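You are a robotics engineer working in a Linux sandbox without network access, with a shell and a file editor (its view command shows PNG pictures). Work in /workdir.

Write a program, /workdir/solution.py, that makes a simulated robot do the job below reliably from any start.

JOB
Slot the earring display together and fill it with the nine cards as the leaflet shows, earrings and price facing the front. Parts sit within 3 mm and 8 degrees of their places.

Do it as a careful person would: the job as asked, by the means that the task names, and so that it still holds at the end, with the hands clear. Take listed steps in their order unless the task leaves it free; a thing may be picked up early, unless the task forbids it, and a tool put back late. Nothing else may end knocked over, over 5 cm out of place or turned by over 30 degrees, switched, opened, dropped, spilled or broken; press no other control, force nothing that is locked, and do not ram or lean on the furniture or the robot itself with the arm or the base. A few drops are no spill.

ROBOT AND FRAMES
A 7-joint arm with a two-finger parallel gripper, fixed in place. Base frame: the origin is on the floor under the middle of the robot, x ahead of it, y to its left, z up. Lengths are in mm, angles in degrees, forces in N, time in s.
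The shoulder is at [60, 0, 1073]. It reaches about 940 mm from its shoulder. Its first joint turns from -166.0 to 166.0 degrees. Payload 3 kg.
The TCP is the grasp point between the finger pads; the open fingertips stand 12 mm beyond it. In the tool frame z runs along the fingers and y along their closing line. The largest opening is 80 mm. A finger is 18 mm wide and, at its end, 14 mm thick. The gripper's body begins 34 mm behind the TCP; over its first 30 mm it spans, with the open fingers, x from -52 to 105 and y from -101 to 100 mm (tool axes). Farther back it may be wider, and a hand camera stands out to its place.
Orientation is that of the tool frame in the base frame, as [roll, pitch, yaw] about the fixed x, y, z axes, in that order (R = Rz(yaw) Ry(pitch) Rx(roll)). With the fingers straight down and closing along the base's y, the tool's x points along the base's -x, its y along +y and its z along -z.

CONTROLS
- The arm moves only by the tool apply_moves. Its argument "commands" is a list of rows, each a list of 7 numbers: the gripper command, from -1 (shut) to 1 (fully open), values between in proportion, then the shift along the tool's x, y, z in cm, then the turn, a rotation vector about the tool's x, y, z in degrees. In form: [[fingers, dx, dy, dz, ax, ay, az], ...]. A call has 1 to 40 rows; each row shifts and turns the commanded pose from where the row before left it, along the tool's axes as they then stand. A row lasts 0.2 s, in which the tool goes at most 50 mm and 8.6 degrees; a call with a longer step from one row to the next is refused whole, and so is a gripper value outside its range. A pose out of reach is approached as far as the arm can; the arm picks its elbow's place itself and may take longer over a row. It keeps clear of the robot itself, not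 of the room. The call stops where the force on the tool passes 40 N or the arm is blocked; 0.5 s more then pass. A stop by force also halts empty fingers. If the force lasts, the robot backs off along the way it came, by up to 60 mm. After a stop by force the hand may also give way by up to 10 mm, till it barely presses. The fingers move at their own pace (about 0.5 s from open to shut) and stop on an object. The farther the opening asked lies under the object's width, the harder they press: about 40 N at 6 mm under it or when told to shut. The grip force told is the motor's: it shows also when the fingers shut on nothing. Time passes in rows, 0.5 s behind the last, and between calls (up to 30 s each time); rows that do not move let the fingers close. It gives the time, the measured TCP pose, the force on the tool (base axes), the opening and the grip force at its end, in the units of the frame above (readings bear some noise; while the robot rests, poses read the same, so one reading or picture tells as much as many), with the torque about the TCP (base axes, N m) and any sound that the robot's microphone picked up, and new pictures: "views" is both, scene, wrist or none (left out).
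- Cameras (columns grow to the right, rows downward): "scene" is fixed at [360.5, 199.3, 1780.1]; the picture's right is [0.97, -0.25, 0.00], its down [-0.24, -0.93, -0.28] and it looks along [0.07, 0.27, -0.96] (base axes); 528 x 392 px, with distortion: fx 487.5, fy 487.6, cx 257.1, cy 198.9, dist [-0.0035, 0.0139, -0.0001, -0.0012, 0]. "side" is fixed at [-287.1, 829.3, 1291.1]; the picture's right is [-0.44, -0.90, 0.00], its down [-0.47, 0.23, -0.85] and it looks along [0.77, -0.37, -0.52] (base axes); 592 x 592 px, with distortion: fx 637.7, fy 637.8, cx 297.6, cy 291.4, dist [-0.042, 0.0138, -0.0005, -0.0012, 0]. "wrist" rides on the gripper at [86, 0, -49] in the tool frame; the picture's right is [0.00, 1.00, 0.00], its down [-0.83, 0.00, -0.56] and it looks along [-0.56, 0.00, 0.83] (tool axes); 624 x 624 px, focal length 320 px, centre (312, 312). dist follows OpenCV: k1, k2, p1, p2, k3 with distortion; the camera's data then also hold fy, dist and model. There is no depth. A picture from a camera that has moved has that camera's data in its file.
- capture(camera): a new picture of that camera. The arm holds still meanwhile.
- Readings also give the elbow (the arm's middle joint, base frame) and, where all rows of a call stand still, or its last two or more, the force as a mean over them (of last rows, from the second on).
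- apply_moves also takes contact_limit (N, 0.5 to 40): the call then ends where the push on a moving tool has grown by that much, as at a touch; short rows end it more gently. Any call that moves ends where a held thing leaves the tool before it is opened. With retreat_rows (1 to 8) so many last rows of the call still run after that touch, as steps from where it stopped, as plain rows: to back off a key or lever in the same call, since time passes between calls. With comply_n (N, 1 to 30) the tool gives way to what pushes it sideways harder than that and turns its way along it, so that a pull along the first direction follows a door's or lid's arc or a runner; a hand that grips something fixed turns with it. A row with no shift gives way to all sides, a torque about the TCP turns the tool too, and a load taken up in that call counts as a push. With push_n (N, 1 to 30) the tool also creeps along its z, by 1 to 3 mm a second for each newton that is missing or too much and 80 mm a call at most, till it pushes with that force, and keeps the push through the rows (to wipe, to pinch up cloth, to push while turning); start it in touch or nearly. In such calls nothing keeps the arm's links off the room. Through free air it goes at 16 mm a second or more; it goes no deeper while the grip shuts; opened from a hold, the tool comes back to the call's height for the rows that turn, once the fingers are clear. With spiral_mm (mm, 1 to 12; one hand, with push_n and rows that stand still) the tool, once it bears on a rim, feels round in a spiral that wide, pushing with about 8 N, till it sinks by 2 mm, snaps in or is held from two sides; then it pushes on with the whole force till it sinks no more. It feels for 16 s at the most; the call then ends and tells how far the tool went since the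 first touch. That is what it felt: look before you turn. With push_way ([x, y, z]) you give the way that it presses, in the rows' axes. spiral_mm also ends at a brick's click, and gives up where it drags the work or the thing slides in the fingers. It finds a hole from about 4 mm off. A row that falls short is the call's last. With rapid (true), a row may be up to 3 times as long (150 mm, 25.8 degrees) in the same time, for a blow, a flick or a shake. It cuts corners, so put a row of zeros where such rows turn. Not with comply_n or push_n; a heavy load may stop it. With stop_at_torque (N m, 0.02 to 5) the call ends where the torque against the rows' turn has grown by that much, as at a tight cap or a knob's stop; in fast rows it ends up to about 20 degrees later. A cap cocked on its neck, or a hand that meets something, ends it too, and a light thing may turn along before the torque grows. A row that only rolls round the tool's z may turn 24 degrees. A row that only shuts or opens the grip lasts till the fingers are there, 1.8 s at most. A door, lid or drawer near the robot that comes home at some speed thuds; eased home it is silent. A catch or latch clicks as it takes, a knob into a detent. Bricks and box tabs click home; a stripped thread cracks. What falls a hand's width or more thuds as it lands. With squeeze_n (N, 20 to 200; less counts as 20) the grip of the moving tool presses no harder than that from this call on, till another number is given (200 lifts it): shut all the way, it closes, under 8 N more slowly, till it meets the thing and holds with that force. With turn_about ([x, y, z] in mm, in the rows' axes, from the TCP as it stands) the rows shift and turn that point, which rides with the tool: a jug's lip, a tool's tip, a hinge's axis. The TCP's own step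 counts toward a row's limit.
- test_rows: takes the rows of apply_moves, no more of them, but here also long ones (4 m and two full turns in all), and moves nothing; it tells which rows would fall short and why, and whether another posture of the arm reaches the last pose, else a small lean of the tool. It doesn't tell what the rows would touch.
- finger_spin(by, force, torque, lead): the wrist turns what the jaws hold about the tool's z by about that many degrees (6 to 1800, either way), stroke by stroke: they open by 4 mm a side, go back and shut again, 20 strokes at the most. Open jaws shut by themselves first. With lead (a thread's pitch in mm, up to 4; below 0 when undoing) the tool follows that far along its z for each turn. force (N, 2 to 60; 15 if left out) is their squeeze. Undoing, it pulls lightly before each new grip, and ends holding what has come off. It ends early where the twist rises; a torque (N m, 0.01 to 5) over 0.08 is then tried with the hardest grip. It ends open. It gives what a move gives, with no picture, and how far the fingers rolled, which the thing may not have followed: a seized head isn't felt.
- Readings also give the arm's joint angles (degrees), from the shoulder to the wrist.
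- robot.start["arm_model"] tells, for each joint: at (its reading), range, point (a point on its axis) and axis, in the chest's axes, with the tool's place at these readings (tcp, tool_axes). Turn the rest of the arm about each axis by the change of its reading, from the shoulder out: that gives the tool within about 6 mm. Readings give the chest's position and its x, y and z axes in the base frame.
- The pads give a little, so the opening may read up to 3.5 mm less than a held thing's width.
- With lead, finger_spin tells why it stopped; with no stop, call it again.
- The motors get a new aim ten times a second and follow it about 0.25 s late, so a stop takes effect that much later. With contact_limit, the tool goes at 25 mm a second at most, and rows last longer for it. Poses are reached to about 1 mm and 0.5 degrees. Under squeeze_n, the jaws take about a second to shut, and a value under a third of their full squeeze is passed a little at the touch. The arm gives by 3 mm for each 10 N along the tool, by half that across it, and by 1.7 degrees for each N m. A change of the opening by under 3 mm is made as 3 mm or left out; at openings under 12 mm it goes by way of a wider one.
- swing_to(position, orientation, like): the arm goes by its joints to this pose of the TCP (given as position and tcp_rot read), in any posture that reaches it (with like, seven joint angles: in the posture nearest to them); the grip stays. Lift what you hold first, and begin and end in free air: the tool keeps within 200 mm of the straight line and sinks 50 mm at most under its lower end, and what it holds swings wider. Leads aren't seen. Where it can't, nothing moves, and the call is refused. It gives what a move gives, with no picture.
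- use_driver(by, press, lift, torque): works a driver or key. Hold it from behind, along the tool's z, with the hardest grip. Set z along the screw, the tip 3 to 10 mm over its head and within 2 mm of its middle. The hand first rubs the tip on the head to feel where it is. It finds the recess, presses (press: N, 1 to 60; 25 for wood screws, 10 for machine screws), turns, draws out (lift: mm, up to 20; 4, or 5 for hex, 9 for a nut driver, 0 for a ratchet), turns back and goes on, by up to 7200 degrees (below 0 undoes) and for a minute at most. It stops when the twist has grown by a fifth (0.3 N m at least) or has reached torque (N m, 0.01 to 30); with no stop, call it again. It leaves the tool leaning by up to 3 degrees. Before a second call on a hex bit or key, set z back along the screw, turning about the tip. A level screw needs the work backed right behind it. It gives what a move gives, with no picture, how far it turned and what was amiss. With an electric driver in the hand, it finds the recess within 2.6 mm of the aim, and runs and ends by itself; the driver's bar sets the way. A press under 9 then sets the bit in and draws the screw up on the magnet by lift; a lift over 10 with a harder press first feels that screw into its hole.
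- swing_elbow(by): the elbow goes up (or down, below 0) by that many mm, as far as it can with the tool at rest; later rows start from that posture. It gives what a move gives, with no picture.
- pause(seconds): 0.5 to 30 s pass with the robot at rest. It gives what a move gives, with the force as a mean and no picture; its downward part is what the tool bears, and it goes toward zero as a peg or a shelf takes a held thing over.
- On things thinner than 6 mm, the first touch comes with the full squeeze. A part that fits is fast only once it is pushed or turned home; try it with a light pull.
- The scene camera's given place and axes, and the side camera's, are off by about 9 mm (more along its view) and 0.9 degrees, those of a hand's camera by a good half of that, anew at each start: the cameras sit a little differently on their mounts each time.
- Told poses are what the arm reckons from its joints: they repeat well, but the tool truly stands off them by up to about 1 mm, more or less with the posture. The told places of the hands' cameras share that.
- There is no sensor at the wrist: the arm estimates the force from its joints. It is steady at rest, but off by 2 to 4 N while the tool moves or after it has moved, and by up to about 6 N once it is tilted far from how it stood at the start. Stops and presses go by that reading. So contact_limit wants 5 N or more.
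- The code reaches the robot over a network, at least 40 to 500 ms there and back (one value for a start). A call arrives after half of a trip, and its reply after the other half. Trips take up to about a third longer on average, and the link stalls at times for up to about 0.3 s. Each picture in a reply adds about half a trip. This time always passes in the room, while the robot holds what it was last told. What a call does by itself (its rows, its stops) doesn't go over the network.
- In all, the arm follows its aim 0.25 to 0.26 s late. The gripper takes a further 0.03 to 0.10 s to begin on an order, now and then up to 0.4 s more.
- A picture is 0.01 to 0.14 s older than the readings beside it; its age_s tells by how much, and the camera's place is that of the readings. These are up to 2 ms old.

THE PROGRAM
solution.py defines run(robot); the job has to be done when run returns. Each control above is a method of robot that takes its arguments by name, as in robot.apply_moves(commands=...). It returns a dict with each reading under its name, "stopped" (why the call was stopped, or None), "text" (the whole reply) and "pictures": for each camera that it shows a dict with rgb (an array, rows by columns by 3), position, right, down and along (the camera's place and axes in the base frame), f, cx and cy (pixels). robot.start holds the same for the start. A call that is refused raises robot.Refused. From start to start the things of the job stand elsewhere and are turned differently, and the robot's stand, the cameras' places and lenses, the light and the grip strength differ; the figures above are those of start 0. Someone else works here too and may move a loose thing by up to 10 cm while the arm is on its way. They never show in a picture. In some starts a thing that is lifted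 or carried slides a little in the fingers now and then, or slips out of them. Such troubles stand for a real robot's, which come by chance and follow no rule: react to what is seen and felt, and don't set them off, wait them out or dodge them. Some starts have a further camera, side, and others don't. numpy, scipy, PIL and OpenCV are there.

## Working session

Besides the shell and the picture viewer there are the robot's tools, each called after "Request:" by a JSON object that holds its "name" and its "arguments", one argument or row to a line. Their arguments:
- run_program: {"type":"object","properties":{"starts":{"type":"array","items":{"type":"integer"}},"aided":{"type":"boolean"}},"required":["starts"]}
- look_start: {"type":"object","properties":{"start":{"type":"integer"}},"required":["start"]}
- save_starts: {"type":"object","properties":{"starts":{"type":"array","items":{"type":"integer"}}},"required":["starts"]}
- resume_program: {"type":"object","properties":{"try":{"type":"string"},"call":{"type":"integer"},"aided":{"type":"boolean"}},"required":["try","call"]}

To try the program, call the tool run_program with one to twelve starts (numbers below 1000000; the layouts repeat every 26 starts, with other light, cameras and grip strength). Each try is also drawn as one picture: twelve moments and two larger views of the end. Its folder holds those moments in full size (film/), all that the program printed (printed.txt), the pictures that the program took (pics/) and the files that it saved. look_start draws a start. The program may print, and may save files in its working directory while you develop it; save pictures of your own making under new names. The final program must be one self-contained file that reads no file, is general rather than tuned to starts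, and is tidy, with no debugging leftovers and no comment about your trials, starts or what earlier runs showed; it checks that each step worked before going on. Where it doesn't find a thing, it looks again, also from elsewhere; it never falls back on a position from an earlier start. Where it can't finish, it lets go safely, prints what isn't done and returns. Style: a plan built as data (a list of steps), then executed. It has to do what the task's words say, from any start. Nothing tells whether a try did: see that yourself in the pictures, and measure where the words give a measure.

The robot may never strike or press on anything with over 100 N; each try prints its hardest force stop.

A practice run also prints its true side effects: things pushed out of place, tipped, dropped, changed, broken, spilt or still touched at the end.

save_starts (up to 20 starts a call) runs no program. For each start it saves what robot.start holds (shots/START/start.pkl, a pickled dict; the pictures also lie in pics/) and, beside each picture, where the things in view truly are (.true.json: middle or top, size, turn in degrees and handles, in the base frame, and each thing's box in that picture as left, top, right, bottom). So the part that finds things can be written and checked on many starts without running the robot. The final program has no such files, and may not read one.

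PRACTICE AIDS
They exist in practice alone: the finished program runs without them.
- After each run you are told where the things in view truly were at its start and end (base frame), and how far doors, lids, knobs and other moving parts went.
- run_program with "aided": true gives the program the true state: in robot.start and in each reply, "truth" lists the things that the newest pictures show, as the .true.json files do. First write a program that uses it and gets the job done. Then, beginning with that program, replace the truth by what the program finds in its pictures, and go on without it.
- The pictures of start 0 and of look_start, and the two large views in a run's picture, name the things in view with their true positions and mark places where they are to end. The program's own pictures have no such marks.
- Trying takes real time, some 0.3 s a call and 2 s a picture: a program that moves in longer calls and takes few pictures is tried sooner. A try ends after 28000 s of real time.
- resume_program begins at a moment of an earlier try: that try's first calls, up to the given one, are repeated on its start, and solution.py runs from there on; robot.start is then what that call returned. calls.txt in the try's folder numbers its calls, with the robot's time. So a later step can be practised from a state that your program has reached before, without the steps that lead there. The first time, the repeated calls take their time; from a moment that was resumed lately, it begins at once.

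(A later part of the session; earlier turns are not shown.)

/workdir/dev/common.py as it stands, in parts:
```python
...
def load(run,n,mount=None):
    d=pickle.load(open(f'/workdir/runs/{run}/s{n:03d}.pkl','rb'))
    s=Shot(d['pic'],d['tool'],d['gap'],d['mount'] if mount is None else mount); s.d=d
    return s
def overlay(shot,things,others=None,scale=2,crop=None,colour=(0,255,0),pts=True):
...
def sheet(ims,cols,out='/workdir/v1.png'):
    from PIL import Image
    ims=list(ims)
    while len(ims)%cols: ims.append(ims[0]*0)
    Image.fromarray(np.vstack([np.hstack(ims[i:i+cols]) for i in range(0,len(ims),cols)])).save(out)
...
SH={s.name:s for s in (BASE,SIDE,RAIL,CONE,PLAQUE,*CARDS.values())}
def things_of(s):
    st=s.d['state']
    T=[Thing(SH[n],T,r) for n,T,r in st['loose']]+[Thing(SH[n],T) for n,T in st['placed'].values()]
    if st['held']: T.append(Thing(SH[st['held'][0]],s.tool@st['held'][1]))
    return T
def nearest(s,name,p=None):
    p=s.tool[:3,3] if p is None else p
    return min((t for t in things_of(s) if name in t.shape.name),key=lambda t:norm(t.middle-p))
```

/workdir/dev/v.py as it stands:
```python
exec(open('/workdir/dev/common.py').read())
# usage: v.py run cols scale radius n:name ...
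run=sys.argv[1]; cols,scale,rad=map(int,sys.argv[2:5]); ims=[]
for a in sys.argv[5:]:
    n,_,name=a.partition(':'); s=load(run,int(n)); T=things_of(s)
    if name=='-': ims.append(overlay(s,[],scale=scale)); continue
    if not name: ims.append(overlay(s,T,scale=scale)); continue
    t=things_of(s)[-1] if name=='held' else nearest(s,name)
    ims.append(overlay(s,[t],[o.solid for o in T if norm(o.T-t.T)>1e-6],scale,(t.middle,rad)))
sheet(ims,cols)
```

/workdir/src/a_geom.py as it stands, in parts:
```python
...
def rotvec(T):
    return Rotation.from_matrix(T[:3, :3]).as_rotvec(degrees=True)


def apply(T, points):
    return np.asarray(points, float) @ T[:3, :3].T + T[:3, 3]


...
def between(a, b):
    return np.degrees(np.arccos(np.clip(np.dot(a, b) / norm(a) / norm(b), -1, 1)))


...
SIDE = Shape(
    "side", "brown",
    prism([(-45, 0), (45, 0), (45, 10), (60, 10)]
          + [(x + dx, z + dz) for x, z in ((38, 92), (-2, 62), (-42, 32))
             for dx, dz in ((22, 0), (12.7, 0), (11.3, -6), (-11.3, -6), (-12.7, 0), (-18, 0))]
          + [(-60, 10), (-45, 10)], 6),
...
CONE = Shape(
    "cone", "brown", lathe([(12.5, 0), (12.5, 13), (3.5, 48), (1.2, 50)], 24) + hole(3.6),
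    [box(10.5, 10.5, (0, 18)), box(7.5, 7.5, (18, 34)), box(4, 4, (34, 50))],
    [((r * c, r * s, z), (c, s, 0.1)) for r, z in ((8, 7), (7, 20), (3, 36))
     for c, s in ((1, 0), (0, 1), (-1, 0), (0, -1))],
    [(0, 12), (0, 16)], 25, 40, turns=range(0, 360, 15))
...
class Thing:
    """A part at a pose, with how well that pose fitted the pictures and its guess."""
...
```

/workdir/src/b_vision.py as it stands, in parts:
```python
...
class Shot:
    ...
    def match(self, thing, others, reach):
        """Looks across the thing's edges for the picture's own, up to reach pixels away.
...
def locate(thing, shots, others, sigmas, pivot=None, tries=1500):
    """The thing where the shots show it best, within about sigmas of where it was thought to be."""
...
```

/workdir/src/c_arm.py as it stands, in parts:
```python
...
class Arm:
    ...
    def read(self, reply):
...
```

```bash
cd /workdir && grep -n "cone" runs/013_start22/log.txt | head -20; grep -n "look\|MISHAP" runs/013_start22/log.txt | sed -n 6,14p; echo; grep -n "right side" -A14 runs/013_start3/log.txt; python3 - <<'E'
import pickle
d=pickle.load(open('/workdir/runs/013_start22/s010.pkl','rb'))
import json
print(type(d['truth']))
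print(json.dumps(d['truth'])[:3000])
E
```

```text
17:[s8 c17] found cone (403.2 -69.2 -8.8) (0.0 0.0 1.0) 0.87
63:[s24 c119] == left cone
69:[s28 c127] MISHAP the cone is not where it was
80:[s30 c131] found cone (403.3 -69.1 -8.8) (0.0 0.0 1.0) 0.84
86:[s35 c141] MISHAP the cone is not where it was
97:[s37 c145] found cone (403.0 -69.1 -8.8) (0.0 -0.0 1.0) 0.89
103:[s42 c155] MISHAP the cone is not where it was
114:[s44 c159] found cone (403.3 -69.2 -8.8) (0.0 0.0 1.0) 0.88
120:[s49 c169] MISHAP the cone is not where it was
131:[s51 c173] found cone (403.1 -69.3 -8.8) (0.0 0.0 1.0) 0.90
137:[s56 c183] MISHAP the cone is not where it was
148:[s58 c187] found cone (403.0 -69.3 -8.8) (0.0 0.0 1.0) 0.85
154:[s63 c197] MISHAP the cone is not where it was
165:[s65 c201] found cone (403.2 -69.0 -8.8) (0.0 0.0 1.0) 0.84
43:[s18 c79] look (0.1 -26.4 25.3) (-0.3 -0.1 -0.2) 1.00
47:[s19 c81] look (-271.1 -46.3 0.4) (-0.0 -0.1 0.0) 0.99
52:[s21 c98] look (0.3 13.3 55.0) (-0.2 -0.2 -0.2) 0.99
56:[s22 c100] look (-271.2 -1.5 0.4) (-0.0 -0.2 -0.1) 0.99
61:[s24 c119] look (-0.5 53.2 85.0) (-0.1 -0.0 -0.1) 0.99
65:[s25 c121] look (406.1 -70.2 -8.1) (-0.2 0.0 0.1) 0.72
66:[s26 c123] look (400.1 -68.4 -9.4) (-0.4 -0.3 -0.2) 0.48
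67:[s27 c125] look (401.4 -68.8 -8.7) (0.0 0.3 -0.5) 0.47
68:[s28 c127] look (401.7 -68.7 -8.8) (-0.0 0.0 0.0) 0.44

28:[s11 c35] == right side
29-[s11 c35] grasp (46.5 -0.0 83.4) 24.99
30-[s12 c37] look (-275.0 94.7 -0.2) (-0.2 -0.0 -0.2) 0.90
31-[s12 c45] grip 6.00 (0.1 -0.0 0.2)
32-[s13 c48] in hand (-1.4 -2.4 -0.0) (1.2 -0.3 -0.6) 0.47
33-[s13 c54] in (0.0 0.0) False (1.0 3.6 15.8) (1.2 0.1 -0.2)
34-[s13 c59] in (1.5 0.0) False (1.9 3.9 15.7) (0.7 0.1 -0.1)
35-[s13 c63] in (-1.5 0.0) False (-1.5 1.2 15.7) (0.3 0.2 0.1)
36-[s13 c69] in (0.0 1.2) False (1.0 2.9 15.8) (0.5 -0.2 0.1)
37-[s13 c76] in (0.0 -1.2) False (-0.1 0.5 16.0) (0.5 0.2 0.1)
38-[s13 c83] in (3.0 0.0) False (4.6 4.4 16.4) (1.0 0.1 0.0)
39-[s13 c90] in (-3.0 0.0) False (-2.6 3.3 15.6) (1.0 0.2 0.2)
40-[s13 c91] MISHAP the side does not go in
41-[s15 c94] in hand (-5.0 -3.4 2.2) (1.7 -3.4 -0.5) 0.44
42-[s15 c98] in (0.0 0.0) False (0.4 2.1 13.0) (0.7 0.1 0.1)
<class 'list'>
[{"name": "stepped side", "centre": [763.0, 305.0, 805.0], "size": [6.0, 120.0, 92.0], "yaw": 180.0, "tilt": 0, "foot_top_z": [759.0, 851.0]}, {"name": "stepped side", "centre": [808.0, 305.0, 805.0], "size": [6.0, 120.0, 92.0], "yaw": 180.0, "tilt": 0, "foot_top_z": [759.0, 851.0]}, {"name": "slotted rail", "centre": [623.0, 302.0, 769.0], "size": [230.0, 22.0, 20.0], "yaw": -89.0, "tilt": 0, "foot_top_z": [759.0, 779.0]}, {"name": "pink display card", "centre": [704.0, -169.0, 795.0], "size": [52.0, 5.0, 72.0], "yaw": -90.0, "tilt": 3, "foot_top_z": [759.0, 831.0]}, {"name": "teal display card", "centre": [704.0, -245.0, 795.0], "size": [52.0, 5.0, 72.0], "yaw": -90.0, "tilt": 3, "foot_top_z": [759.0, 831.0]}, {"name": "black display card", "centre": [704.0, -321.0, 795.0], "size": [52.0, 5.0, 72.0], "yaw": -90.0, "tilt": 3, "foot_top_z":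 [759.0, 831.0]}, {"name": "slotted rail", "centre": [668.0, 302.0, 769.0], "size": [230.0, 22.0, 20.0], "yaw": -91.0, "tilt": 0, "foot_top_z": [759.0, 779.0]}, {"name": "teal display card", "centre": [754.0, -245.0, 795.0], "size": [52.0, 5.0, 72.0], "yaw": -90.0, "tilt": 3, "foot_top_z": [759.0, 831.0]}, {"name": "black display card", "centre": [754.0, -321.0, 795.0], "size": [52.0, 5.0, 72.0], "yaw": -90.0, "tilt": 3, "foot_top_z": [759.0, 831.0]}, {"name": "pink display card", "centre": [754.0, -169.0, 795.0], "size": [52.0, 5.0, 72.0], "yaw": -90.0, "tilt": 3, "foot_top_z": [759.0, 831.0]}, {"name": "slotted rail", "centre": [713.0, 302.0, 769.0], "size": [230.0, 22.0, 20.0], "yaw": -90.0, "tilt": 0, "foot_top_z": [759.0, 779.0]}, {"name": "black display card", "centre": [804.0, -321.0, 795.0], "size": [52.0, 5.0, 72.0], "yaw": -90.0, "tilt": 3, "foot_top_z": [759.0, 831.0]}, {"name": "pink display card", "centre": [804.0, -169.0, 795.0], "size": [52.0, 5.0, 72.0], "yaw": -90.0, "tilt": 3, "foot_top_z": [759.0, 831.0]}, {"name": "teal display card", "centre": [804.0, -245.0, 795.0], "size": [52.0, 5.0, 72.0], "yaw": -90.0, "tilt": 3, "foot_top_z": [759.0, 831.0]}, {"name": "price plaque", "centre": [658.0, -245.0, 776.0], "size": [110.0, 4.0, 34.0], "yaw": -90.0, "tilt": 0, "foot_top_z": [759.0, 793.0]}, {"name": "ring cone", "centre": [824.0, -385.0, 775.0], "size": [25.0, 25.0, 50.0], "yaw": -131.0, "tilt": 0, "foot_top_z": [750.0, 800.0]}]
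```

```bash
cd /workdir && python3 dev/v.py 013_start22 3 3 80 8:cone 25:cone 26:cone 27:cone 28:cone 30:cone 2>&1 | tail -3; cp v1.png v2.png; python3 dev/v.py 013_start22 2 1 80 8: 25: 26: 27:
```

```text
                                            ~~~~~~~^^^^^^^^
  File "<string>", line 51, in nearest
ValueError: min() iterable argument is empty
```

View /workdir/v1.png

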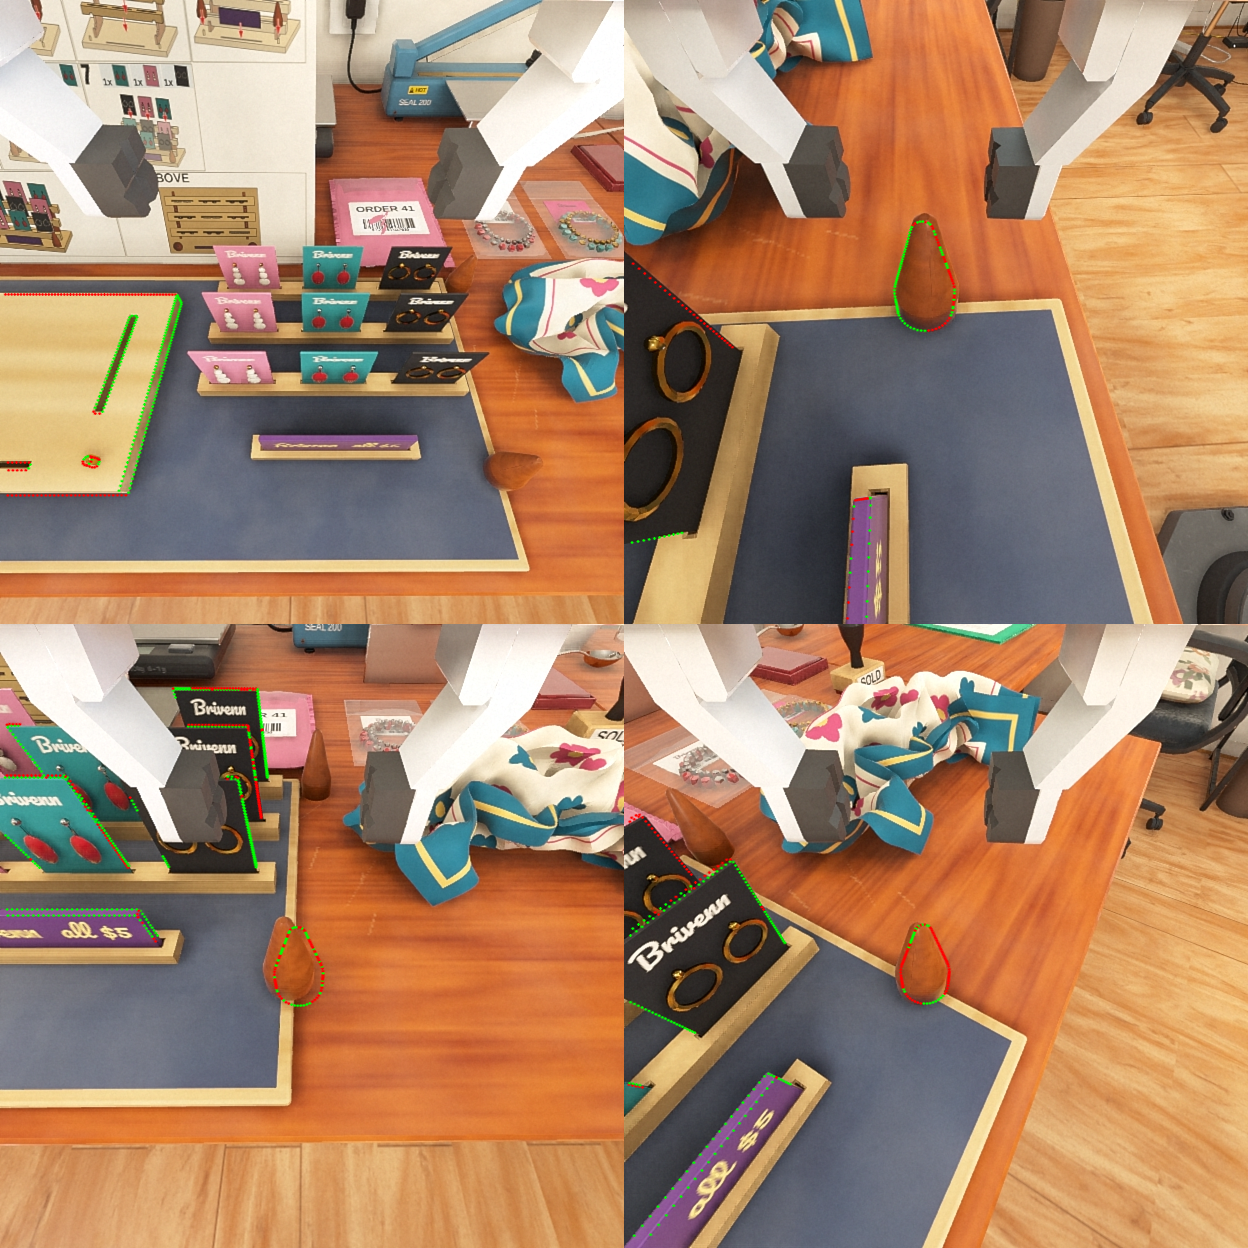

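```bash
cd /workdir && cat tr.py; python3 - <<'E'
exec(open('/workdir/dev/common.py').read())
s=load('013_start22',26)
tray=s.d['state']['tray']
for t in s.d['truth']:
    if 'cone' in t['name'] or 'tray' in t['name'] or 'base' in t['name']:
        print(t, apply(inv(tray),t['centre']))
exec(open('tr.py').read())
E
ls shots | head -40; ls shots/22
```

```text
import json,glob,pickle,numpy as np
def truth(i):
    out=[]
    for f in sorted(glob.glob(f'/workdir/shots/{i}/pics/*.true.json')):
        for t in json.load(open(f))['things']:
            if not any(o['name']==t['name'] and o['centre']==t['centre'] for o in out): out.append(t)
    return out
if __name__=='__main__':
  for i in range(26):
    T=truth(i); s=pickle.load(open(f'shots/{i}/start.pkl','rb'))
    pl=[t for t in T if 'plaque' in t['name']][0]
    a=np.radians(pl['yaw']); R=np.array([[np.cos(a),np.sin(a)],[-np.sin(a),np.cos(a)]])
    o=np.array(pl['centre'][:2])
    print(i,'plq',pl['centre'],pl['yaw'],'tcp',s['position'],s['tcp_rot'],'chest',s['chest position'],list(s['pictures']), 'robot in mat',np.round(R@(-o)))
    L=[]
    for t in T:
        if 'card' in t['name'] or 'plaque' in t['name']: continue
        p=R@(np.array(t['centre'][:2])-o)
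        L.append(f"{t['name'].split()[-1]}({p[0]:.0f},{p[1]:.0f},{(t['yaw']-pl['yaw']+180)%360-180:.0f})")
    print('    ',' '.join(sorted(L)))
{'name': 'ring cone', 'centre': [824.0, -385.0, 775.0], 'size': [25.0, 25.0, 50.0], 'yaw': -131.0, 'tilt': 0, 'foot_top_z': [750.0, 800.0]} [414.42 112.37  16.42]
0 plq [603.0, 257.0, 776.0] -45.0 tcp [403.6, 269.2, 1025.9] [180.0, 0.0, 180.0] chest [-0.1, 0.3, 1072.9] ['scene', 'wrist', 'side'] robot in mat [-245. -608.]
     cone(-156,-64,171) rail(-547,-35,1) rail(-547,10,-1) rail(-547,54,0) side(-549,105,-90) side(-550,150,-90)
1 plq [568.0, 292.0, 776.0] -45.0 tcp [467.7, 127.1, 1014.8] [179.9, -0.1, 179.9] chest [0.1, -0.1, 1072.9] ['scene', 'wrist', 'side'] robot in mat [-195. -608.]
     cone(-50,-56,-175) rail(-547,-35,1) rail(-547,10,-1) rail(-547,55,0) side(-550,105,-90) side(-550,150,-90)
2 plq [603.0, 257.0, 776.0] -45.0 tcp [455.5, 189.1, 1003.9] [-180.0, 0.1, -180.0] chest [0.0, 0.1, 1073.0] ['scene', 'wrist', 'side'] robot in mat [-245. -608.]
     cone(8,-38,-111) rail(-547,-35,1) rail(-547,10,-1) rail(-547,54,0) side(-549,105,-90) side(-550,150,-90)
3 plq [639.0, 292.0, 776.0] -45.0 tcp [435.8, 88.0, 1061.5] [-180.0, 0.0, -180.0] chest [-0.0, -0.1, 1073.0] ['scene', 'wrist', 'side'] robot in mat [-245. -658.]
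     cone(-98,7,-51) rail(-547,-35,1) rail(-547,10,-1) rail(-547,55,0) side(-550,105,-90) side(-550,150,-90)
4 plq [674.0, 186.0, 776.0] -45.0 tcp [458.9, 275.8, 1037.4] [-180.0, -0.1, 179.9] chest [-0.0, -0.1, 1073.0] ['scene', 'wrist', 'side'] robot in mat [-345. -608.]
     cone(-53,-62,-147) rail(-547,-35,1) rail(-547,10,-1) rail(-547,55,0) side(-550,105,-90) side(-550,150,-90)
5 plq [709.0, 151.0, 776.0] -45.0 tcp [215.9, 461.7, 1039.4] [-180.0, 0.0, 180.0] chest [-0.1, -0.0, 1072.9] ['scene', 'wrist', 'side'] robot in mat [-395. -608.]
     cone(-156,-69,73) rail(-547,-35,1) rail(-547,10,-1) rail(-547,54,0) side(-550,105,-90) side(-550,150,-90)
6 plq [709.0, 221.0, 776.0] -45.0 tcp [419.5, 233.1, 1074.9] [-180.0, 0.0, -180.0] chest [0.0, 0.1, 1072.9] ['scene', 'wrist', 'side'] robot in mat [-345. -658.]
     cone(-128,-62,-99) rail(-547,-35,1) rail(-547,10,-1) rail(-547,55,0) side(-550,150,-90) side(-551,105,-90)
7 plq [568.0, 292.0, 776.0] -45.0 tcp [112.6, 442.6, 1065.0] [180.0, 0.0, 180.0] chest [-0.2, 0.1, 1072.8] ['scene', 'wrist', 'side'] robot in mat [-195. -608.]
     cone(-99,-49,-41) rail(-547,-35,1) rail(-547,10,-1) rail(-547,55,0) side(-550,105,-90) side(-550,150,-90)
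8 plq [639.0, 221.0, 776.0] -45.0 tcp [511.6, -13.9, 1041.1] [-180.0, 0.0, -180.0] chest [-0.1, 0.0, 1073.0] ['scene', 'wrist', 'side'] robot in mat [-296. -608.]
     cone(-104,-53,67) rail(-547,10,-1) rail(-547,55,0) rail(-622,-49,5) side(-550,105,-90) side(-550,150,-90)
9 plq [603.0, 257.0, 776.0] -45.0 tcp [35.7, 427.0, 1068.8] [-179.9, 0.1, -180.0] chest [0.0, 0.1, 1073.0] ['scene', 'wrist', 'side'] robot in mat [-245. -608.]
     cone(1,-72,49) rail(-547,10,-1) rail(-547,54,0) rail(-639,-50,170) side(-550,105,-90) side(-550,150,-90)
10 plq [603.0, 115.0, 776.0] -45.0 tcp [416.4, 338.9, 1064.8] [179.9, 0.1, -180.0] chest [0.1, 0.1, 1073.0] ['scene', 'wrist', 'side'] robot in mat [-345. -508.]
     cone(170,132,-84) rail(-547,-35,1) rail(-547,10,-1) rail(-547,55,0) side(-550,105,-90) side(-550,150,-90)
11 plq [745.0, 186.0, 776.0] -45.0 tcp [525.7, 17.0, 1069.1] [180.0, 0.0, -180.0] chest [-0.0, -0.0, 1073.0] ['scene', 'wrist', 'side'] robot in mat [-395. -658.]
     cone(17,-33,-140) rail(-547,-35,1) rail(-547,10,-1) rail(-547,55,0) side(-550,105,-90) side(-550,150,-90)
12 plq [709.0, 221.0, 776.0] -45.0 tcp [88.8, 431.4, 1089.2] [179.9, -0.1, 180.0] chest [0.0, -0.1, 1072.9] ['scene', 'wrist', 'side'] robot in mat [-345. -658.]
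     cone(-39,-33,-81) rail(-547,-35,1) rail(-547,10,-1) rail(-547,55,0) side(-550,150,-90) side(-551,105,-90)
13 plq [568.0, 292.0, 776.0] -45.0 tcp [208.2, 405.9, 1061.1] [-180.0, 0.0, -180.0] chest [-0.2, -0.1, 1073.0] ['scene', 'wrist', 'side'] robot in mat [-195. -608.]
     cone(13,-61,175) rail(-547,-35,1) rail(-547,10,-1) rail(-547,55,0) side(-550,105,-90) side(-550,150,-90)
14 plq [709.0, 151.0, 776.0] -45.0 tcp [437.4, 212.6, 1019.9] [-180.0, 0.0, -180.0] chest [-0.0, 0.1, 1073.0] ['scene', 'wrist', 'side'] robot in mat [-395. -608.]
     cone(-114,-40,165) rail(-547,-35,1) rail(-547,10,-1) rail(-547,54,0) side(-550,105,-90) side(-550,150,-90)
15 plq [674.0, 257.0, 776.0] -45.0 tcp [392.2, 121.3, 1074.6] [-180.0, 0.0, -180.0] chest [0.2, -0.0, 1073.0] ['scene', 'wrist', 'side'] robot in mat [-295. -658.]
     cone(-88,-71,121) rail(-547,-35,1) rail(-547,10,-1) rail(-602,64,174) side(-550,105,-90) side(-550,150,-90)
16 plq [568.0, 221.0, 776.0] -45.0 tcp [422.2, 48.5, 1013.3] [180.0, 0.0, -180.0] chest [0.0, -0.0, 1073.1] ['scene', 'wrist', 'side'] robot in mat [-245. -558.]
     cone(110,-56,74) rail(-547,10,-1) rail(-547,55,0) rail(-563,-51,-177) side(-550,150,-90) side(-551,105,-90)
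17 plq [603.0, 186.0, 776.0] -45.0 tcp [251.2, 432.0, 1043.7] [-180.0, 0.0, -180.0] chest [-0.1, -0.2, 1073.0] ['scene', 'wrist', 'side'] robot in mat [-295. -558.]
     cone(-229,-61,26) rail(-547,-35,1) rail(-547,10,-1) rail(-547,55,0) side(-550,105,-90) side(-550,150,-90)
18 plq [603.0, 257.0, 776.0] -45.0 tcp [394.0, 115.2, 1078.3] [180.0, 0.0, -180.0] chest [-0.0, -0.1, 1072.9] ['scene', 'wrist', 'side'] robot in mat [-245. -608.]
     cone(177,66,-31) rail(-547,-35,1) rail(-547,10,-1) rail(-547,54,0) side(-549,105,-90) side(-550,150,-90)
19 plq [674.0, 115.0, 776.0] -45.0 tcp [219.4, 306.4, 1037.3] [-180.0, 0.0, -179.9] chest [-0.0, -0.1, 1073.1] ['scene', 'wrist', 'side'] robot in mat [-395. -558.]
     cone(9,-60,107) rail(-547,-35,1) rail(-547,10,-1) rail(-547,55,0) side(-550,105,-90) side(-550,150,-90)
20 plq [639.0, 221.0, 776.0] -45.0 tcp [355.0, 432.2, 1020.9] [-179.9, 0.0, -180.0] chest [0.0, 0.1, 1073.1] ['scene', 'wrist', 'side'] robot in mat [-296. -608.]
     cone(-87,-40,-66) rail(-547,-35,1) rail(-547,10,-1) rail(-595,60,6) side(-550,105,-90) side(-550,150,-90)
21 plq [709.0, 221.0, 776.0] -45.0 tcp [512.1, 76.4, 1096.4] [180.0, 0.0, 180.0] chest [0.0, 0.1, 1072.9] ['scene', 'wrist', 'side'] robot in mat [-345. -658.]
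     cone(-77,-43,34) rail(-547,-35,1) rail(-547,11,-1) rail(-547,55,0) side(-549,105,-90) side(-550,150,-90)
22 plq [658.0, -245.0, 776.0] -90.0 tcp [415.2, -250.8, 1002.7] [180.0, 0.0, -180.0] chest [0.1, -0.1, 1072.9] ['scene', 'wrist', 'side'] robot in mat [-245. -658.]
     cone(140,166,-41) rail(-547,-35,1) rail(-547,10,-1) rail(-547,55,0) side(-550,105,-90) side(-550,150,-90)
23 plq [709.0, 151.0, 776.0] -45.0 tcp [182.9, 389.8, 1035.9] [180.0, 0.1, -179.9] chest [-0.0, 0.0, 1073.1] ['scene', 'wrist', 'side'] robot in mat [-395. -608.]
     cone(180,72,118) rail(-547,10,-1) rail(-547,54,0) rail(-642,-38,1) side(-550,105,-90) side(-550,150,-90)
24 plq [639.0, 151.0, 776.0] -45.0 tcp [382.9, 408.3, 1000.8] [180.0, 0.0, -180.0] chest [0.1, -0.1, 1072.9] ['scene', 'wrist', 'side'] robot in mat [-345. -559.]
     cone(90,-74,91) rail(-547,-35,1) rail(-547,54,0) rail(-547,9,-1) side(-550,105,-90) side(-550,150,-90)
25 plq [568.0, 221.0, 776.0] -45.0 tcp [349.9, 336.5, 1066.7] [-180.0, 0.0, 180.0] chest [0.1, -0.0, 1073.0] ['scene', 'wrist', 'side'] robot in mat [-245. -558.]
     cone(37,-38,101) rail(-547,10,-1) rail(-547,55,0) rail(-573,-44,-7) side(-550,105,-90) side(-550,150,-90)
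0
1
10
11
12
13
14
15
16
17
18
19
2
20
21
22
23
24
25
3
4
5
6
7
8
9
pics
start.pkl
```

```bash
cd /workdir && cat > dev/t5.py <<'E'
exec(open('/workdir/dev/common.py').read())
run='013_start22'
S=[load(run,n) for n in (25,26,27,28)]
tray=S[0].d['state']['tray']
t=nearest(S[0],'cone')
oth=[o.solid for o in things_of(S[0]) if o.shape is not CONE]
r=locate(t,S,oth,(6,6,6,3,3,1),tries=3000)
print(apply(inv(tray),r.T[:3,3]),(inv(tray)@r.T)[:3,2],r.quality)
sheet([overlay(s,[r],oth,4,(r.middle,70)) for s in S],2)
E
python3 dev/t5.py
```

```text
[398.43 -69.94  -0.45] [-0. -0.  1.] 0.966416597366333
```

View /workdir/v1.png

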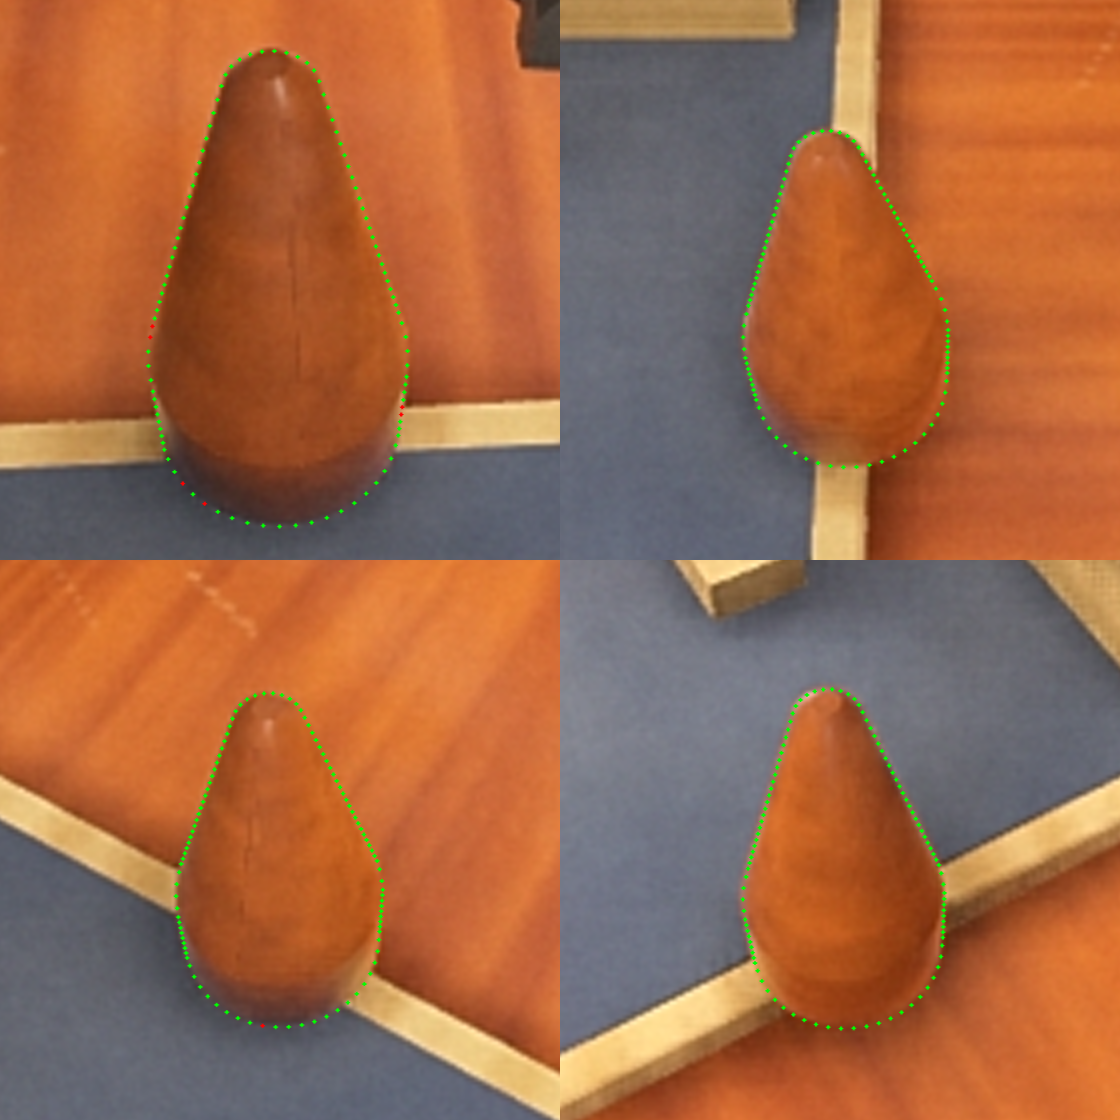

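```bash
cd /workdir && nproc && python3 dev/v.py 013_start3 2 1 80 12: 13: 14: 15: && python3 - <<'E'
exec(open('/workdir/dev/common.py').read())
for n in (12,13,14,15):
    s=load('013_start3',n)
    tray=s.d['state']['tray']
    print(n,'tool',apply(inv(tray),s.tool[:3,3]),s.d['gap'])
    for t in s.d['truth']:
        if 'side' in t['name']: print('   ',apply(inv(tray),t['centre']),t['yaw'],t['tilt'],t['foot_top_z'])
    for t in things_of(s):
        if t.shape is SIDE: print('   mine',apply(inv(tray),t.middle),rotvec(inv(tray)@t.T))
E
```

```text
2
12 tool [-226.72   45.53  133.67] 21.5
    [-90.87  15.1   50.17] -45.0 0 [763.0, 855.0]
    [-275.46   94.94   46.17] -135.0 0 [759.0, 851.0]
   mine [-275.03   94.72   45.85] [ 0.19 -0.01  0.23]
   mine [-89.67  15.13  49.54] [ 0.09  0.07 89.76]
13 tool [-227.78   51.26  106.57] 5.5
    [-90.87  15.1   50.17] -45.0 0 [763.0, 855.0]
    [-277.56   57.46   54.17] -135.0 8 [765.0, 860.0]
   mine [-89.67  15.13  49.54] [ 0.09  0.07 89.76]
   mine [-274.29   51.98   69.28] [ 0.63 -0.05 -0.38]
14 tool [-230.18   51.12   97.97] 5.5
    [-90.87  15.1   50.17] -45.0 0 [763.0, 855.0]
    [-281.81   57.46   47.17] -135.0 8 [759.0, 853.0]
   mine [-89.67  15.13  49.54] [ 0.09  0.07 89.76]
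   mine [-277.58   52.31   61.18] [ 1.04  0.18 -0.03]
15 tool [-228.06   49.98  104.37] 5.8
    [-90.87  15.1   50.17] -45.0 0 [763.0, 855.0]
    [-280.39   56.05   54.17] -136.0 8 [765.0, 861.0]
   mine [-89.67  15.13  49.54] [ 0.09  0.07 89.76]
   mine [-275.53   50.74   67.65] [ 0.14  0.29 -0.2 ]
```

View /workdir/v1.png

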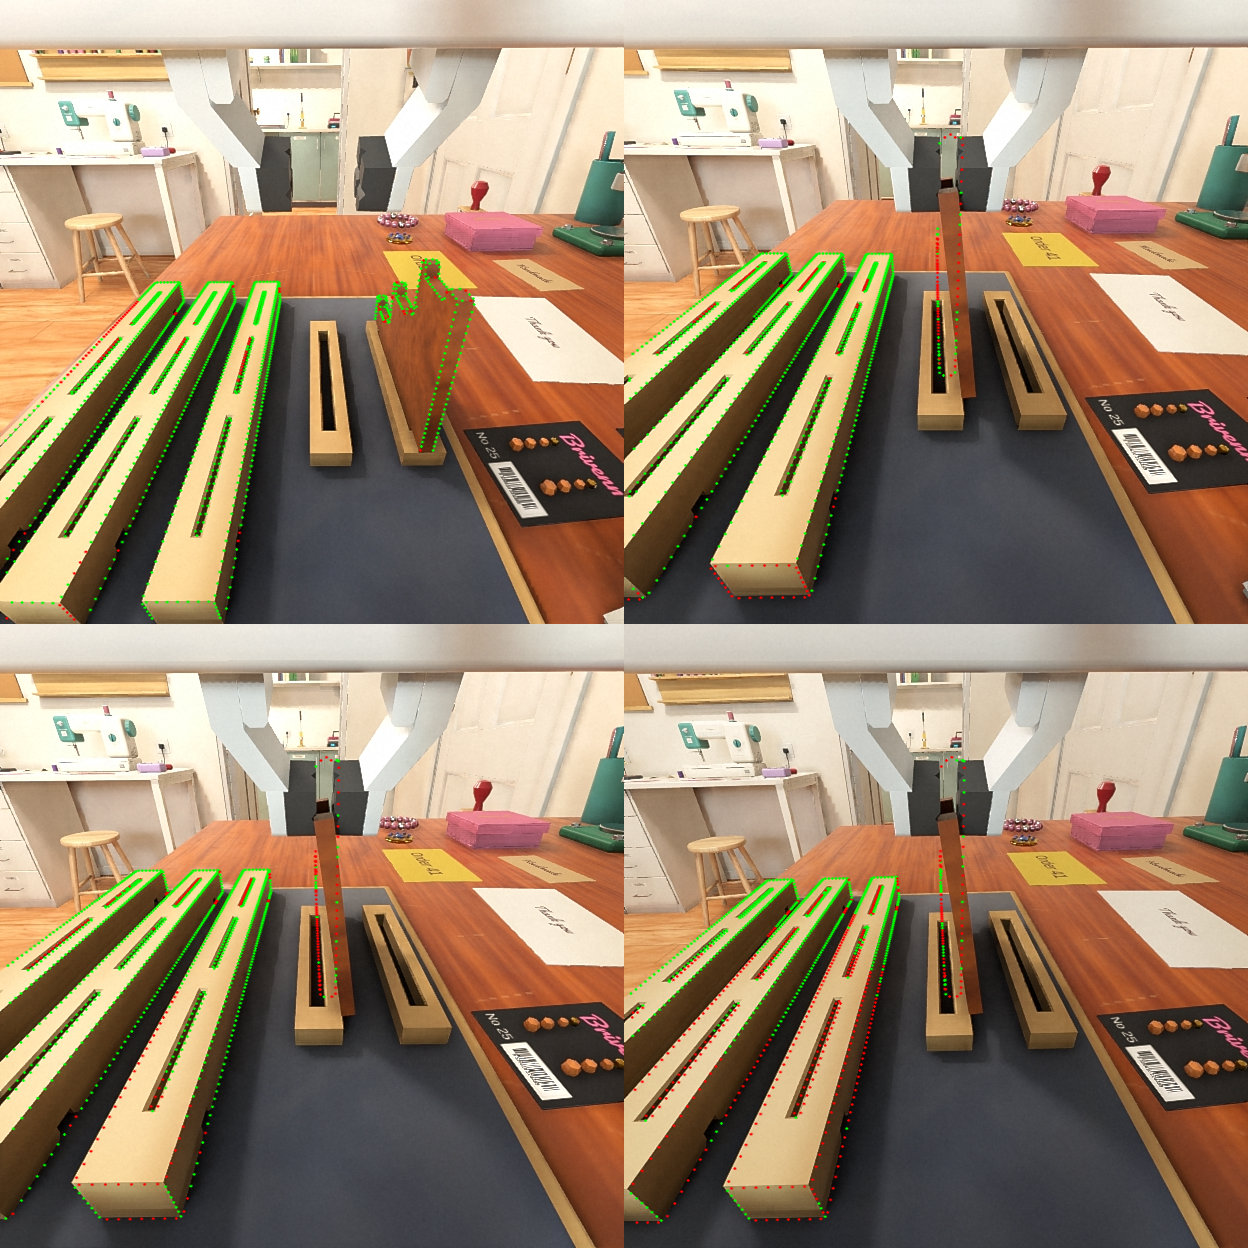

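```bash
cd /workdir && cat > dev/slides.py <<'E'
exec(open('/workdir/dev/common.py').read())
KEY={'side':'side','rail':'rail','cone':'cone','plaque':'plaque'}
for run in sys.argv[1:]:
    print('==',run); out=[]
    for f in sorted(glob.glob(f'/workdir/runs/{run}/s*.pkl')):
        d=pickle.load(open(f,'rb')); st=d['state']
        if not st['held'] or not d['truth']: continue
        sh=SH[st['held'][0]]; t=Thing(sh,d['tool']@st['held'][1])
        key=KEY.get(sh.name,sh.name.split()[0])
        c=[x for x in d['truth'] if key in x['name']]
        if not c: continue
        x=min(c,key=lambda x:norm(np.array(x['centre'])-t.middle))
        e=(np.array(x['centre'])-t.middle)@t.T[:3,:3]
        if norm(e)>40: continue
        out.append('%s %s (%.1f %.1f %.1f) t%d/%.0f'%(f[-7:-4],sh.name[:6],*e,x['tilt'],between(t.T[:3,2],(0,0,1))))
    print(' | '.join(out))
E
python3 dev/slides.py 013_start{2,3,10,11,17,22}; sed -n '44,49p' runs/013_start3/replies.txt | cut -c1-400
```

```text
== 013_start2
010 side (0.1 0.0 -0.0) t0/0 | 013 side (0.2 0.0 -0.9) t0/0 | 016 rail (1.0 -0.3 -0.5) t0/0 | 019 rail (0.5 -0.3 -25.9) t0/0 | 023 rail (0.7 -0.5 -1.7) t0/0 | 026 rail (-0.0 0.0 -1.0) t0/0 | 059 cone (0.4 0.3 0.1) t0/1 | 062 plaque (0.3 -0.3 -0.4) t0/0 | 065 pink c (1.0 -1.5 -1.1) t1/1 | 068 teal c (1.3 -2.1 -0.4) t0/0 | 071 black  (1.2 -2.0 -0.0) t1/1 | 074 pink c (0.1 -2.3 -0.9) t0/0 | 077 teal c (1.1 -2.3 -0.8) t0/0 | 080 black  (1.4 -2.0 -0.3) t0/0 | 083 pink c (0.9 -2.3 -0.4) t0/0 | 087 teal c (-0.0 -1.8 -0.5) t0/0 | 092 black  (0.9 -1.7 -0.3) t0/1
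== 013_start3
010 side (-0.9 0.9 0.3) t1/0 | 013 side (-3.3 5.3 -15.2) t8/1 | 014 side (-4.2 4.9 -14.1) t8/1 | 015 side (-4.8 5.3 -13.5) t8/0
== 013_start10
011 side (-0.8 0.4 0.3) t1/0 | 014 side (-0.6 0.3 0.0) t0/0 | 017 rail (-0.9 -0.8 -0.4) t0/0 | 020 rail (-0.8 -0.6 -1.2) t0/0 | 023 rail (-0.8 -0.9 -0.5) t1/0 | 034 cone (-0.3 -0.1 0.1) t103/104
== 013_start11
010 side (-0.6 -0.3 -0.1) t0/0 | 013 side (-0.8 0.2 0.6) t0/0 | 016 rail (-1.8 -0.1 -1.1) t0/0 | 019 rail (-0.8 -0.6 -0.4) t0/0 | 022 rail (-2.8 0.6 -0.6) t0/0 | 028 cone (-0.7 0.1 0.2) t1/0 | 031 plaque (-1.0 -0.1 0.1) t0/0 | 032 plaque (-4.1 0.6 -2.0) t6/0 | 033 plaque (-3.5 0.7 -2.7) t5/1 | 036 plaque (-1.1 -0.5 0.2) t2/0 | 039 pink c (-0.5 -2.0 -0.4) t0/1 | 042 teal c (-0.5 -1.6 -0.5) t0/0 | 045 black  (1.4 -1.8 -0.5) t0/0 | 048 pink c (-0.3 -2.0 0.3) t0/0 | 051 teal c (-0.8 -2.3 -0.4) t0/0 | 054 black  (-0.8 -2.2 0.1) t0/0 | 057 pink c (-0.8 -1.8 -0.6) t0/0 | 060 teal c (-0.5 -2.0 0.1) t0/0 | 063 black  (-1.4 -1.5 -0.0) t1/0
== 013_start17
011 side (-0.7 0.5 -0.5) t0/0 | 017 side (0.3 0.1 0.4) t0/0 | 020 rail (-1.5 -0.3 -2.3) t0/0 | 021 rail (0.2 0.3 0.2) t0/0 | 022 rail (0.7 0.9 -0.1) t0/0 | 028 rail (-1.2 -0.7 -1.1) t0/0 | 031 rail (-1.9 -0.4 -1.5) t0/0 | 034 rail (-1.0 0.4 -2.6) t0/0 | 037 cone (-0.1 0.3 -0.1) t1/0 | 059 plaque (-0.1 0.4 -2.3) t0/1 | 062 pink c (-0.9 -1.9 -0.2) t0/0 | 065 teal c (0.3 -2.1 -0.3) t0/0 | 074 black  (0.3 -2.2 -1.0) t0/0 | 077 pink c (0.1 -1.9 -1.6) t0/0 | 080 teal c (-0.5 -2.1 -0.8) t0/1 | 083 black  (-0.2 -4.2 -24.5) t5/5 | 086 black  (-0.7 -1.8 -0.3) t0/0 | 087 black  (-0.3 -0.7 -0.4) t0/0 | 088 black  (-1.1 -0.9 -0.0) t1/0 | 094 black  (0.2 -2.1 0.4) t0/0 | 097 pink c (-0.3 -1.5 0.1) t0/0 | 100 teal c (0.5 -1.5 -0.7) t0/0 | 101 teal c (0.0 -0.9 -0.3) t0/0 | 102 teal c (-0.1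 -0.9 -0.8) t0/0
== 013_start22
011 side (-0.8 1.3 0.7) t1/0 | 014 side (0.3 -0.1 0.1) t0/0 | 017 rail (-1.1 -0.2 -0.6) t0/0 | 020 rail (-1.2 -0.9 -0.8) t0/0 | 023 rail (-1.0 -0.1 0.3) t0/0
c57 t: 114.0 | position: [357.8, 719.5, 856.4] | tcp_rot: [178.6, 24.8, -45.6] | wrist_force: [4.0, 6.0, 4.1] | ft_torque: [0.02, -0.06, 0.31] | finger_gap: 6.0 | grasp_force: 44.3 | joint angles: [39.2, 60.8, 36.6, 70.8, -9.1, 49.6, -71.2] | elbow: [267.7, 233.1, 1169.0] | joints allow a turn about the tool's z of: [210.0, -150.0] | chest position: [-0.0, -0.1, 1073.0] | chest axes: [[1.0, 0.0, 0
c58 t: 114.8 | position: [358.0, 719.9, 856.4] | tcp_rot: [178.5, 24.7, -45.7] | wrist_force: [3.6, 4.3, 5.1] | ft_torque: [-0.05, -0.09, 0.24] | finger_gap: 6.0 | grasp_force: 44.1 | joint angles: [39.4, 60.9, 36.5, 70.4, -9.1, 49.9, -71.1] | elbow: [267.0, 233.9, 1169.1] | joints allow a turn about the tool's z of: [210.0, -150.0] | chest position: [-0.0, -0.1, 1073.0] | chest axes: [[1.0, 0.0, 
c59 t: 116.5 | position: [360.6, 721.4, 857.4] | tcp_rot: [179.3, 25.0, -45.6] | wrist_force: [1.5, 3.5, 2.6] | ft_torque: [-0.08, -0.23, 0.0] | finger_gap: 5.8 | grasp_force: 44.1 | joint angles: [39.2, 60.9, 36.6, 70.6, -9.2, 49.0, -71.3] | elbow: [268.0, 232.9, 1169.0] | joints allow a turn about the tool's z of: [210.0, -150.0] | chest position: [-0.0, -0.1, 1073.0] | chest axes: [[1.0, 0.0, 0
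c60 t: 117.5 | position: [360.6, 721.4, 856.6] | tcp_rot: [179.4, 25.0, -45.6] | wrist_force: [1.2, 4.0, 4.5] | ft_torque: [-0.1, -0.31, -0.03] | finger_gap: 5.5 | grasp_force: 44.4 | joint angles: [39.2, 60.9, 36.5, 70.6, -9.2, 48.8, -71.3] | elbow: [268.0, 232.9, 1169.0] | joints allow a turn about the tool's z of: [210.0, -150.0] | chest position: [-0.0, -0.1, 1073.0] | chest axes: [[1.0, 0.0, 
c61 t: 118.4 | position: [358.7, 721.8, 856.5] | tcp_rot: [179.4, 24.7, -45.8] | wrist_force: [5.3, 3.2, 5.4] | ft_torque: [-0.07, -0.24, -0.05] | finger_gap: 5.8 | grasp_force: 44.1 | joint angles: [39.4, 60.8, 36.4, 70.8, -9.3, 48.7, -70.9] | elbow: [267.0, 234.1, 1169.1] | joints allow a turn about the tool's z of: [210.0, -150.0] | chest position: [0.1, -0.1, 1073.0] | chest axes: [[1.0, 0.0, 
c62 t: 119.3 | position: [356.5, 722.1, 856.4] | tcp_rot: [178.4, 25.0, -45.6] | wrist_force: [4.5, 1.3, 6.2] | ft_torque: [0.07, -0.16, -0.17] | finger_gap: 6.0 | grasp_force: 44.5 | joint angles: [39.6, 61.3, 36.7, 69.8, -9.0, 50.2, -71.3] | elbow: [267.0, 235.1, 1167.0] | joints allow a turn about the tool's z of: [210.0, -150.0] | chest position: [-0.0, -0.2, 1073.0] | chest axes: [[1.0, 0.0, 
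```

```bash
cd /workdir && for r in runs/013_*; do echo $r $(stat -c %y $r/s001.pkl | cut -c12-19) $(ls -t $r/s*.pkl | head -1 | xargs stat -c %y | cut -c12-19) $(ls $r/s*.pkl | wc -l) $(wc -l < $r/calls.txt); done; ls runs/013_start11 | grep -v pkl; du -sh runs; df -h . | tail -1; cat runs/013_start11/calls.txt | sed -n '20,60p' | cut -c1-150
```

```text
runs/013_start10 13:16:10 13:37:51 102 293
runs/013_start11 13:16:02 13:36:18 65 455
runs/013_start17 13:16:08 13:45:48 102 689
runs/013_start2 13:16:02 13:38:19 94 447
runs/013_start22 13:16:50 13:30:11 67 204
runs/013_start3 13:16:50 13:22:32 15 129
calls.txt
film
film.png
log.txt
pics
printed.txt
replies.txt
solution.py
1.6G	runs
/dev/vda        252G  3.1G   79G   4% /
20 62.0 s apply_moves
21 64.2 s apply_moves
22 65.1 s apply_moves
23 66.5 s apply_moves
24 70.5 s apply_moves
25 70.6 s capture
26 71.9 s apply_moves
27 72.7 s apply_moves
28 75.0 s apply_moves
29 76.5 s apply_moves
30 77.8 s apply_moves
31 79.2 s apply_moves
32 79.3 s capture
33 83.9 s apply_moves
34 84.0 s capture
35 86.0 s apply_moves
36 86.8 s apply_moves
37 87.5 s apply_moves
38 89.7 s apply_moves
39 90.7 s apply_moves
40 92.1 s apply_moves
41 96.9 s apply_moves
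42 97.0 s capture
43 98.3 s apply_moves
44 99.1 s apply_moves
45 101.2 s apply_moves
46 102.0 s apply_moves
47 102.8 s apply_moves
48 103.7 s apply_moves
49 104.5 s apply_moves
50 105.3 s apply_moves
51 106.0 s apply_moves
52 108.1 s apply_moves
53 108.9 s apply_moves
54 109.7 s apply_moves
55 110.5 s apply_moves
56 112.9 s apply_moves
57 114.3 s apply_moves
58 115.7 s apply_moves
59 117.0 s apply_moves
60 117.1 s capture
```

```bash
cd /workdir && grep -n "stopover" -A5 runs/013_start10/log.txt | head -12; grep -n "MISHAP" runs/013_start10/log.txt; python3 - <<'E'
import re
L=open('/workdir/runs/013_start10/replies.txt').read().split('\n')
for l in L:
    m=re.match(r'c(\d+)',l)
    if m and (160<=int(m[1])<=168 or 'short' in l):
        f=[x for x in l.split(' | ') if not x.startswith(('chest','ft_','wrist_f','grasp_f'))]
        print(' | '.join(f)[:420])
E
```

```text
81:[s34 c154] stopover (-230.8 -95.0 15.3) (-0.7 0.7 -0.2)
82-[s34 c154] grasp (-5.8 0.0 13.6) 29.40
83-[s34 c155] MISHAP the arm did not get there (out of reach)
84-[s36 c159] found pink card (199.7 44.0 0.2) (0.0 -0.1 1.0) 1.00
85-[s36 c159] found pink card (199.9 -6.4 0.1) (-0.0 -0.1 1.0) 1.00
86-[s36 c159] found pink card (199.5 94.6 0.1) (-0.0 -0.1 1.0) 1.00
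83:[s34 c155] MISHAP the arm did not get there (out of reach)
99:[s53 c193] MISHAP no cone can be taken
113:[s68 c224] MISHAP the arm did not get there (out of reach)
127:[s83 c255] MISHAP the arm did not get there (out of reach)
141:[s98 c286] MISHAP the arm did not get there (out of reach)
c155 t: 299.2 | position: [207.6, 453.8, 808.9] | tcp_rot: [-179.4, 22.7, 136.6] | finger_gap: 40.6 | joint angles: [130.4, 35.0, -50.3, 132.5, 13.3, 38.9, 114.5] | elbow: [-37.0, 212.1, 1302.0] | out of reach, approached as far as the arm can: row 2 (row 2: the arm would meet the robot's body; short by 8.0 mm and 3.0 degrees) | joints allow a turn about the tool's z of: [0.0, -360.0]
c160 t: 316.6 | position: [542.3, 158.1, 929.6] | tcp_rot: [-179.6, 0.1, -154.8] | finger_gap: 40.6 | joint angles: [84.8, 13.4, -66.3, 134.7, 18.2, 41.2, -19.9] | elbow: [145.2, 98.1, 1373.1] | joints allow a turn about the tool's z of: [170.0, -190.0]
c162 t: 321.7 | position: [732.8, -3.2, 906.9] | tcp_rot: [179.6, -0.1, -135.0] | finger_gap: 40.6 | joint angles: [36.6, 41.9, -44.6, 95.9, 34.2, 57.1, -65.1] | elbow: [299.0, 106.0, 1269.0] | joints allow a turn about the tool's z of: [200.0, -160.0]
c164 t: 326.1 | position: [733.1, -3.6, 909.7] | tcp_rot: [179.8, 0.0, 135.6] | finger_gap: 40.6 | joint angles: [46.1, 50.3, -58.6, 95.0, 47.7, 62.9, 17.7] | elbow: [298.1, 146.1, 1242.1] | joints allow a turn about the tool's z of: [110.0, -250.0]
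c166 t: 333.5 | position: [733.4, -2.7, 910.4] | tcp_rot: [179.7, -0.1, -44.9] | finger_gap: 40.6 | joint angles: [24.5, 35.5, -28.9, 97.0, 20.2, 52.8, -147.3] | elbow: [297.0, 64.1, 1288.0] | joints allow a turn about the tool's z of: [290.0, -70.0]
c168 t: 338.8 | position: [679.6, -56.5, 888.7] | tcp_rot: [179.9, 30.1, -134.8] | finger_gap: 40.6 | joint angles: [20.4, 26.5, -29.6, 118.2, 68.4, 38.3, -105.8] | elbow: [266.9, 33.0, 1324.2] | joints allow a turn about the tool's z of: [220.0, -100.0]
c224 t: 552.1 | position: [278.0, 467.3, 906.5] | tcp_rot: [-179.9, 3.2, -131.2] | finger_gap: 40.6 | joint angles: [163.9, -69.0, -91.4, 129.7, -77.3, 74.4, 63.4] | elbow: [367.0, -3.0, 1184.0] | out of reach, approached as far as the arm can: row 18 (row 18: joint 1 at its end (1 is at the shoulder); short by 21.0 mm and 2.0 degrees) | joints allow a turn about the tool's z of: [50.0, -270.0]
c255 t: 660.0 | position: [275.1, 469.5, 906.1] | tcp_rot: [179.8, 3.0, -104.9] | finger_gap: 40.6 | joint angles: [163.7, -69.5, -91.6, 129.6, -76.5, 73.3, 36.5] | elbow: [368.0, -4.0, 1181.8] | out of reach, approached as far as the arm can: row 18 (row 18: joint 1 at its end (1 is at the shoulder); short by 18.0 mm and 1.0 degrees) | joints allow a turn about the tool's z of: [80.0, -240.0]
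c286 t: 769.1 | position: [277.5, 470.6, 905.9] | tcp_rot: [179.7, 3.2, -78.3] | finger_gap: 40.6 | joint angles: [163.6, -72.1, -91.1, 128.8, -76.8, 74.8, 9.2] | elbow: [372.1, -6.1, 1168.9] | out of reach, approached as far as the arm can: row 18 (row 18: joint 1 at its end (1 is at the shoulder); short by 18.0 mm and 1.0 degrees) | joints allow a turn about the tool's z of: [110.0, -210.0]
```

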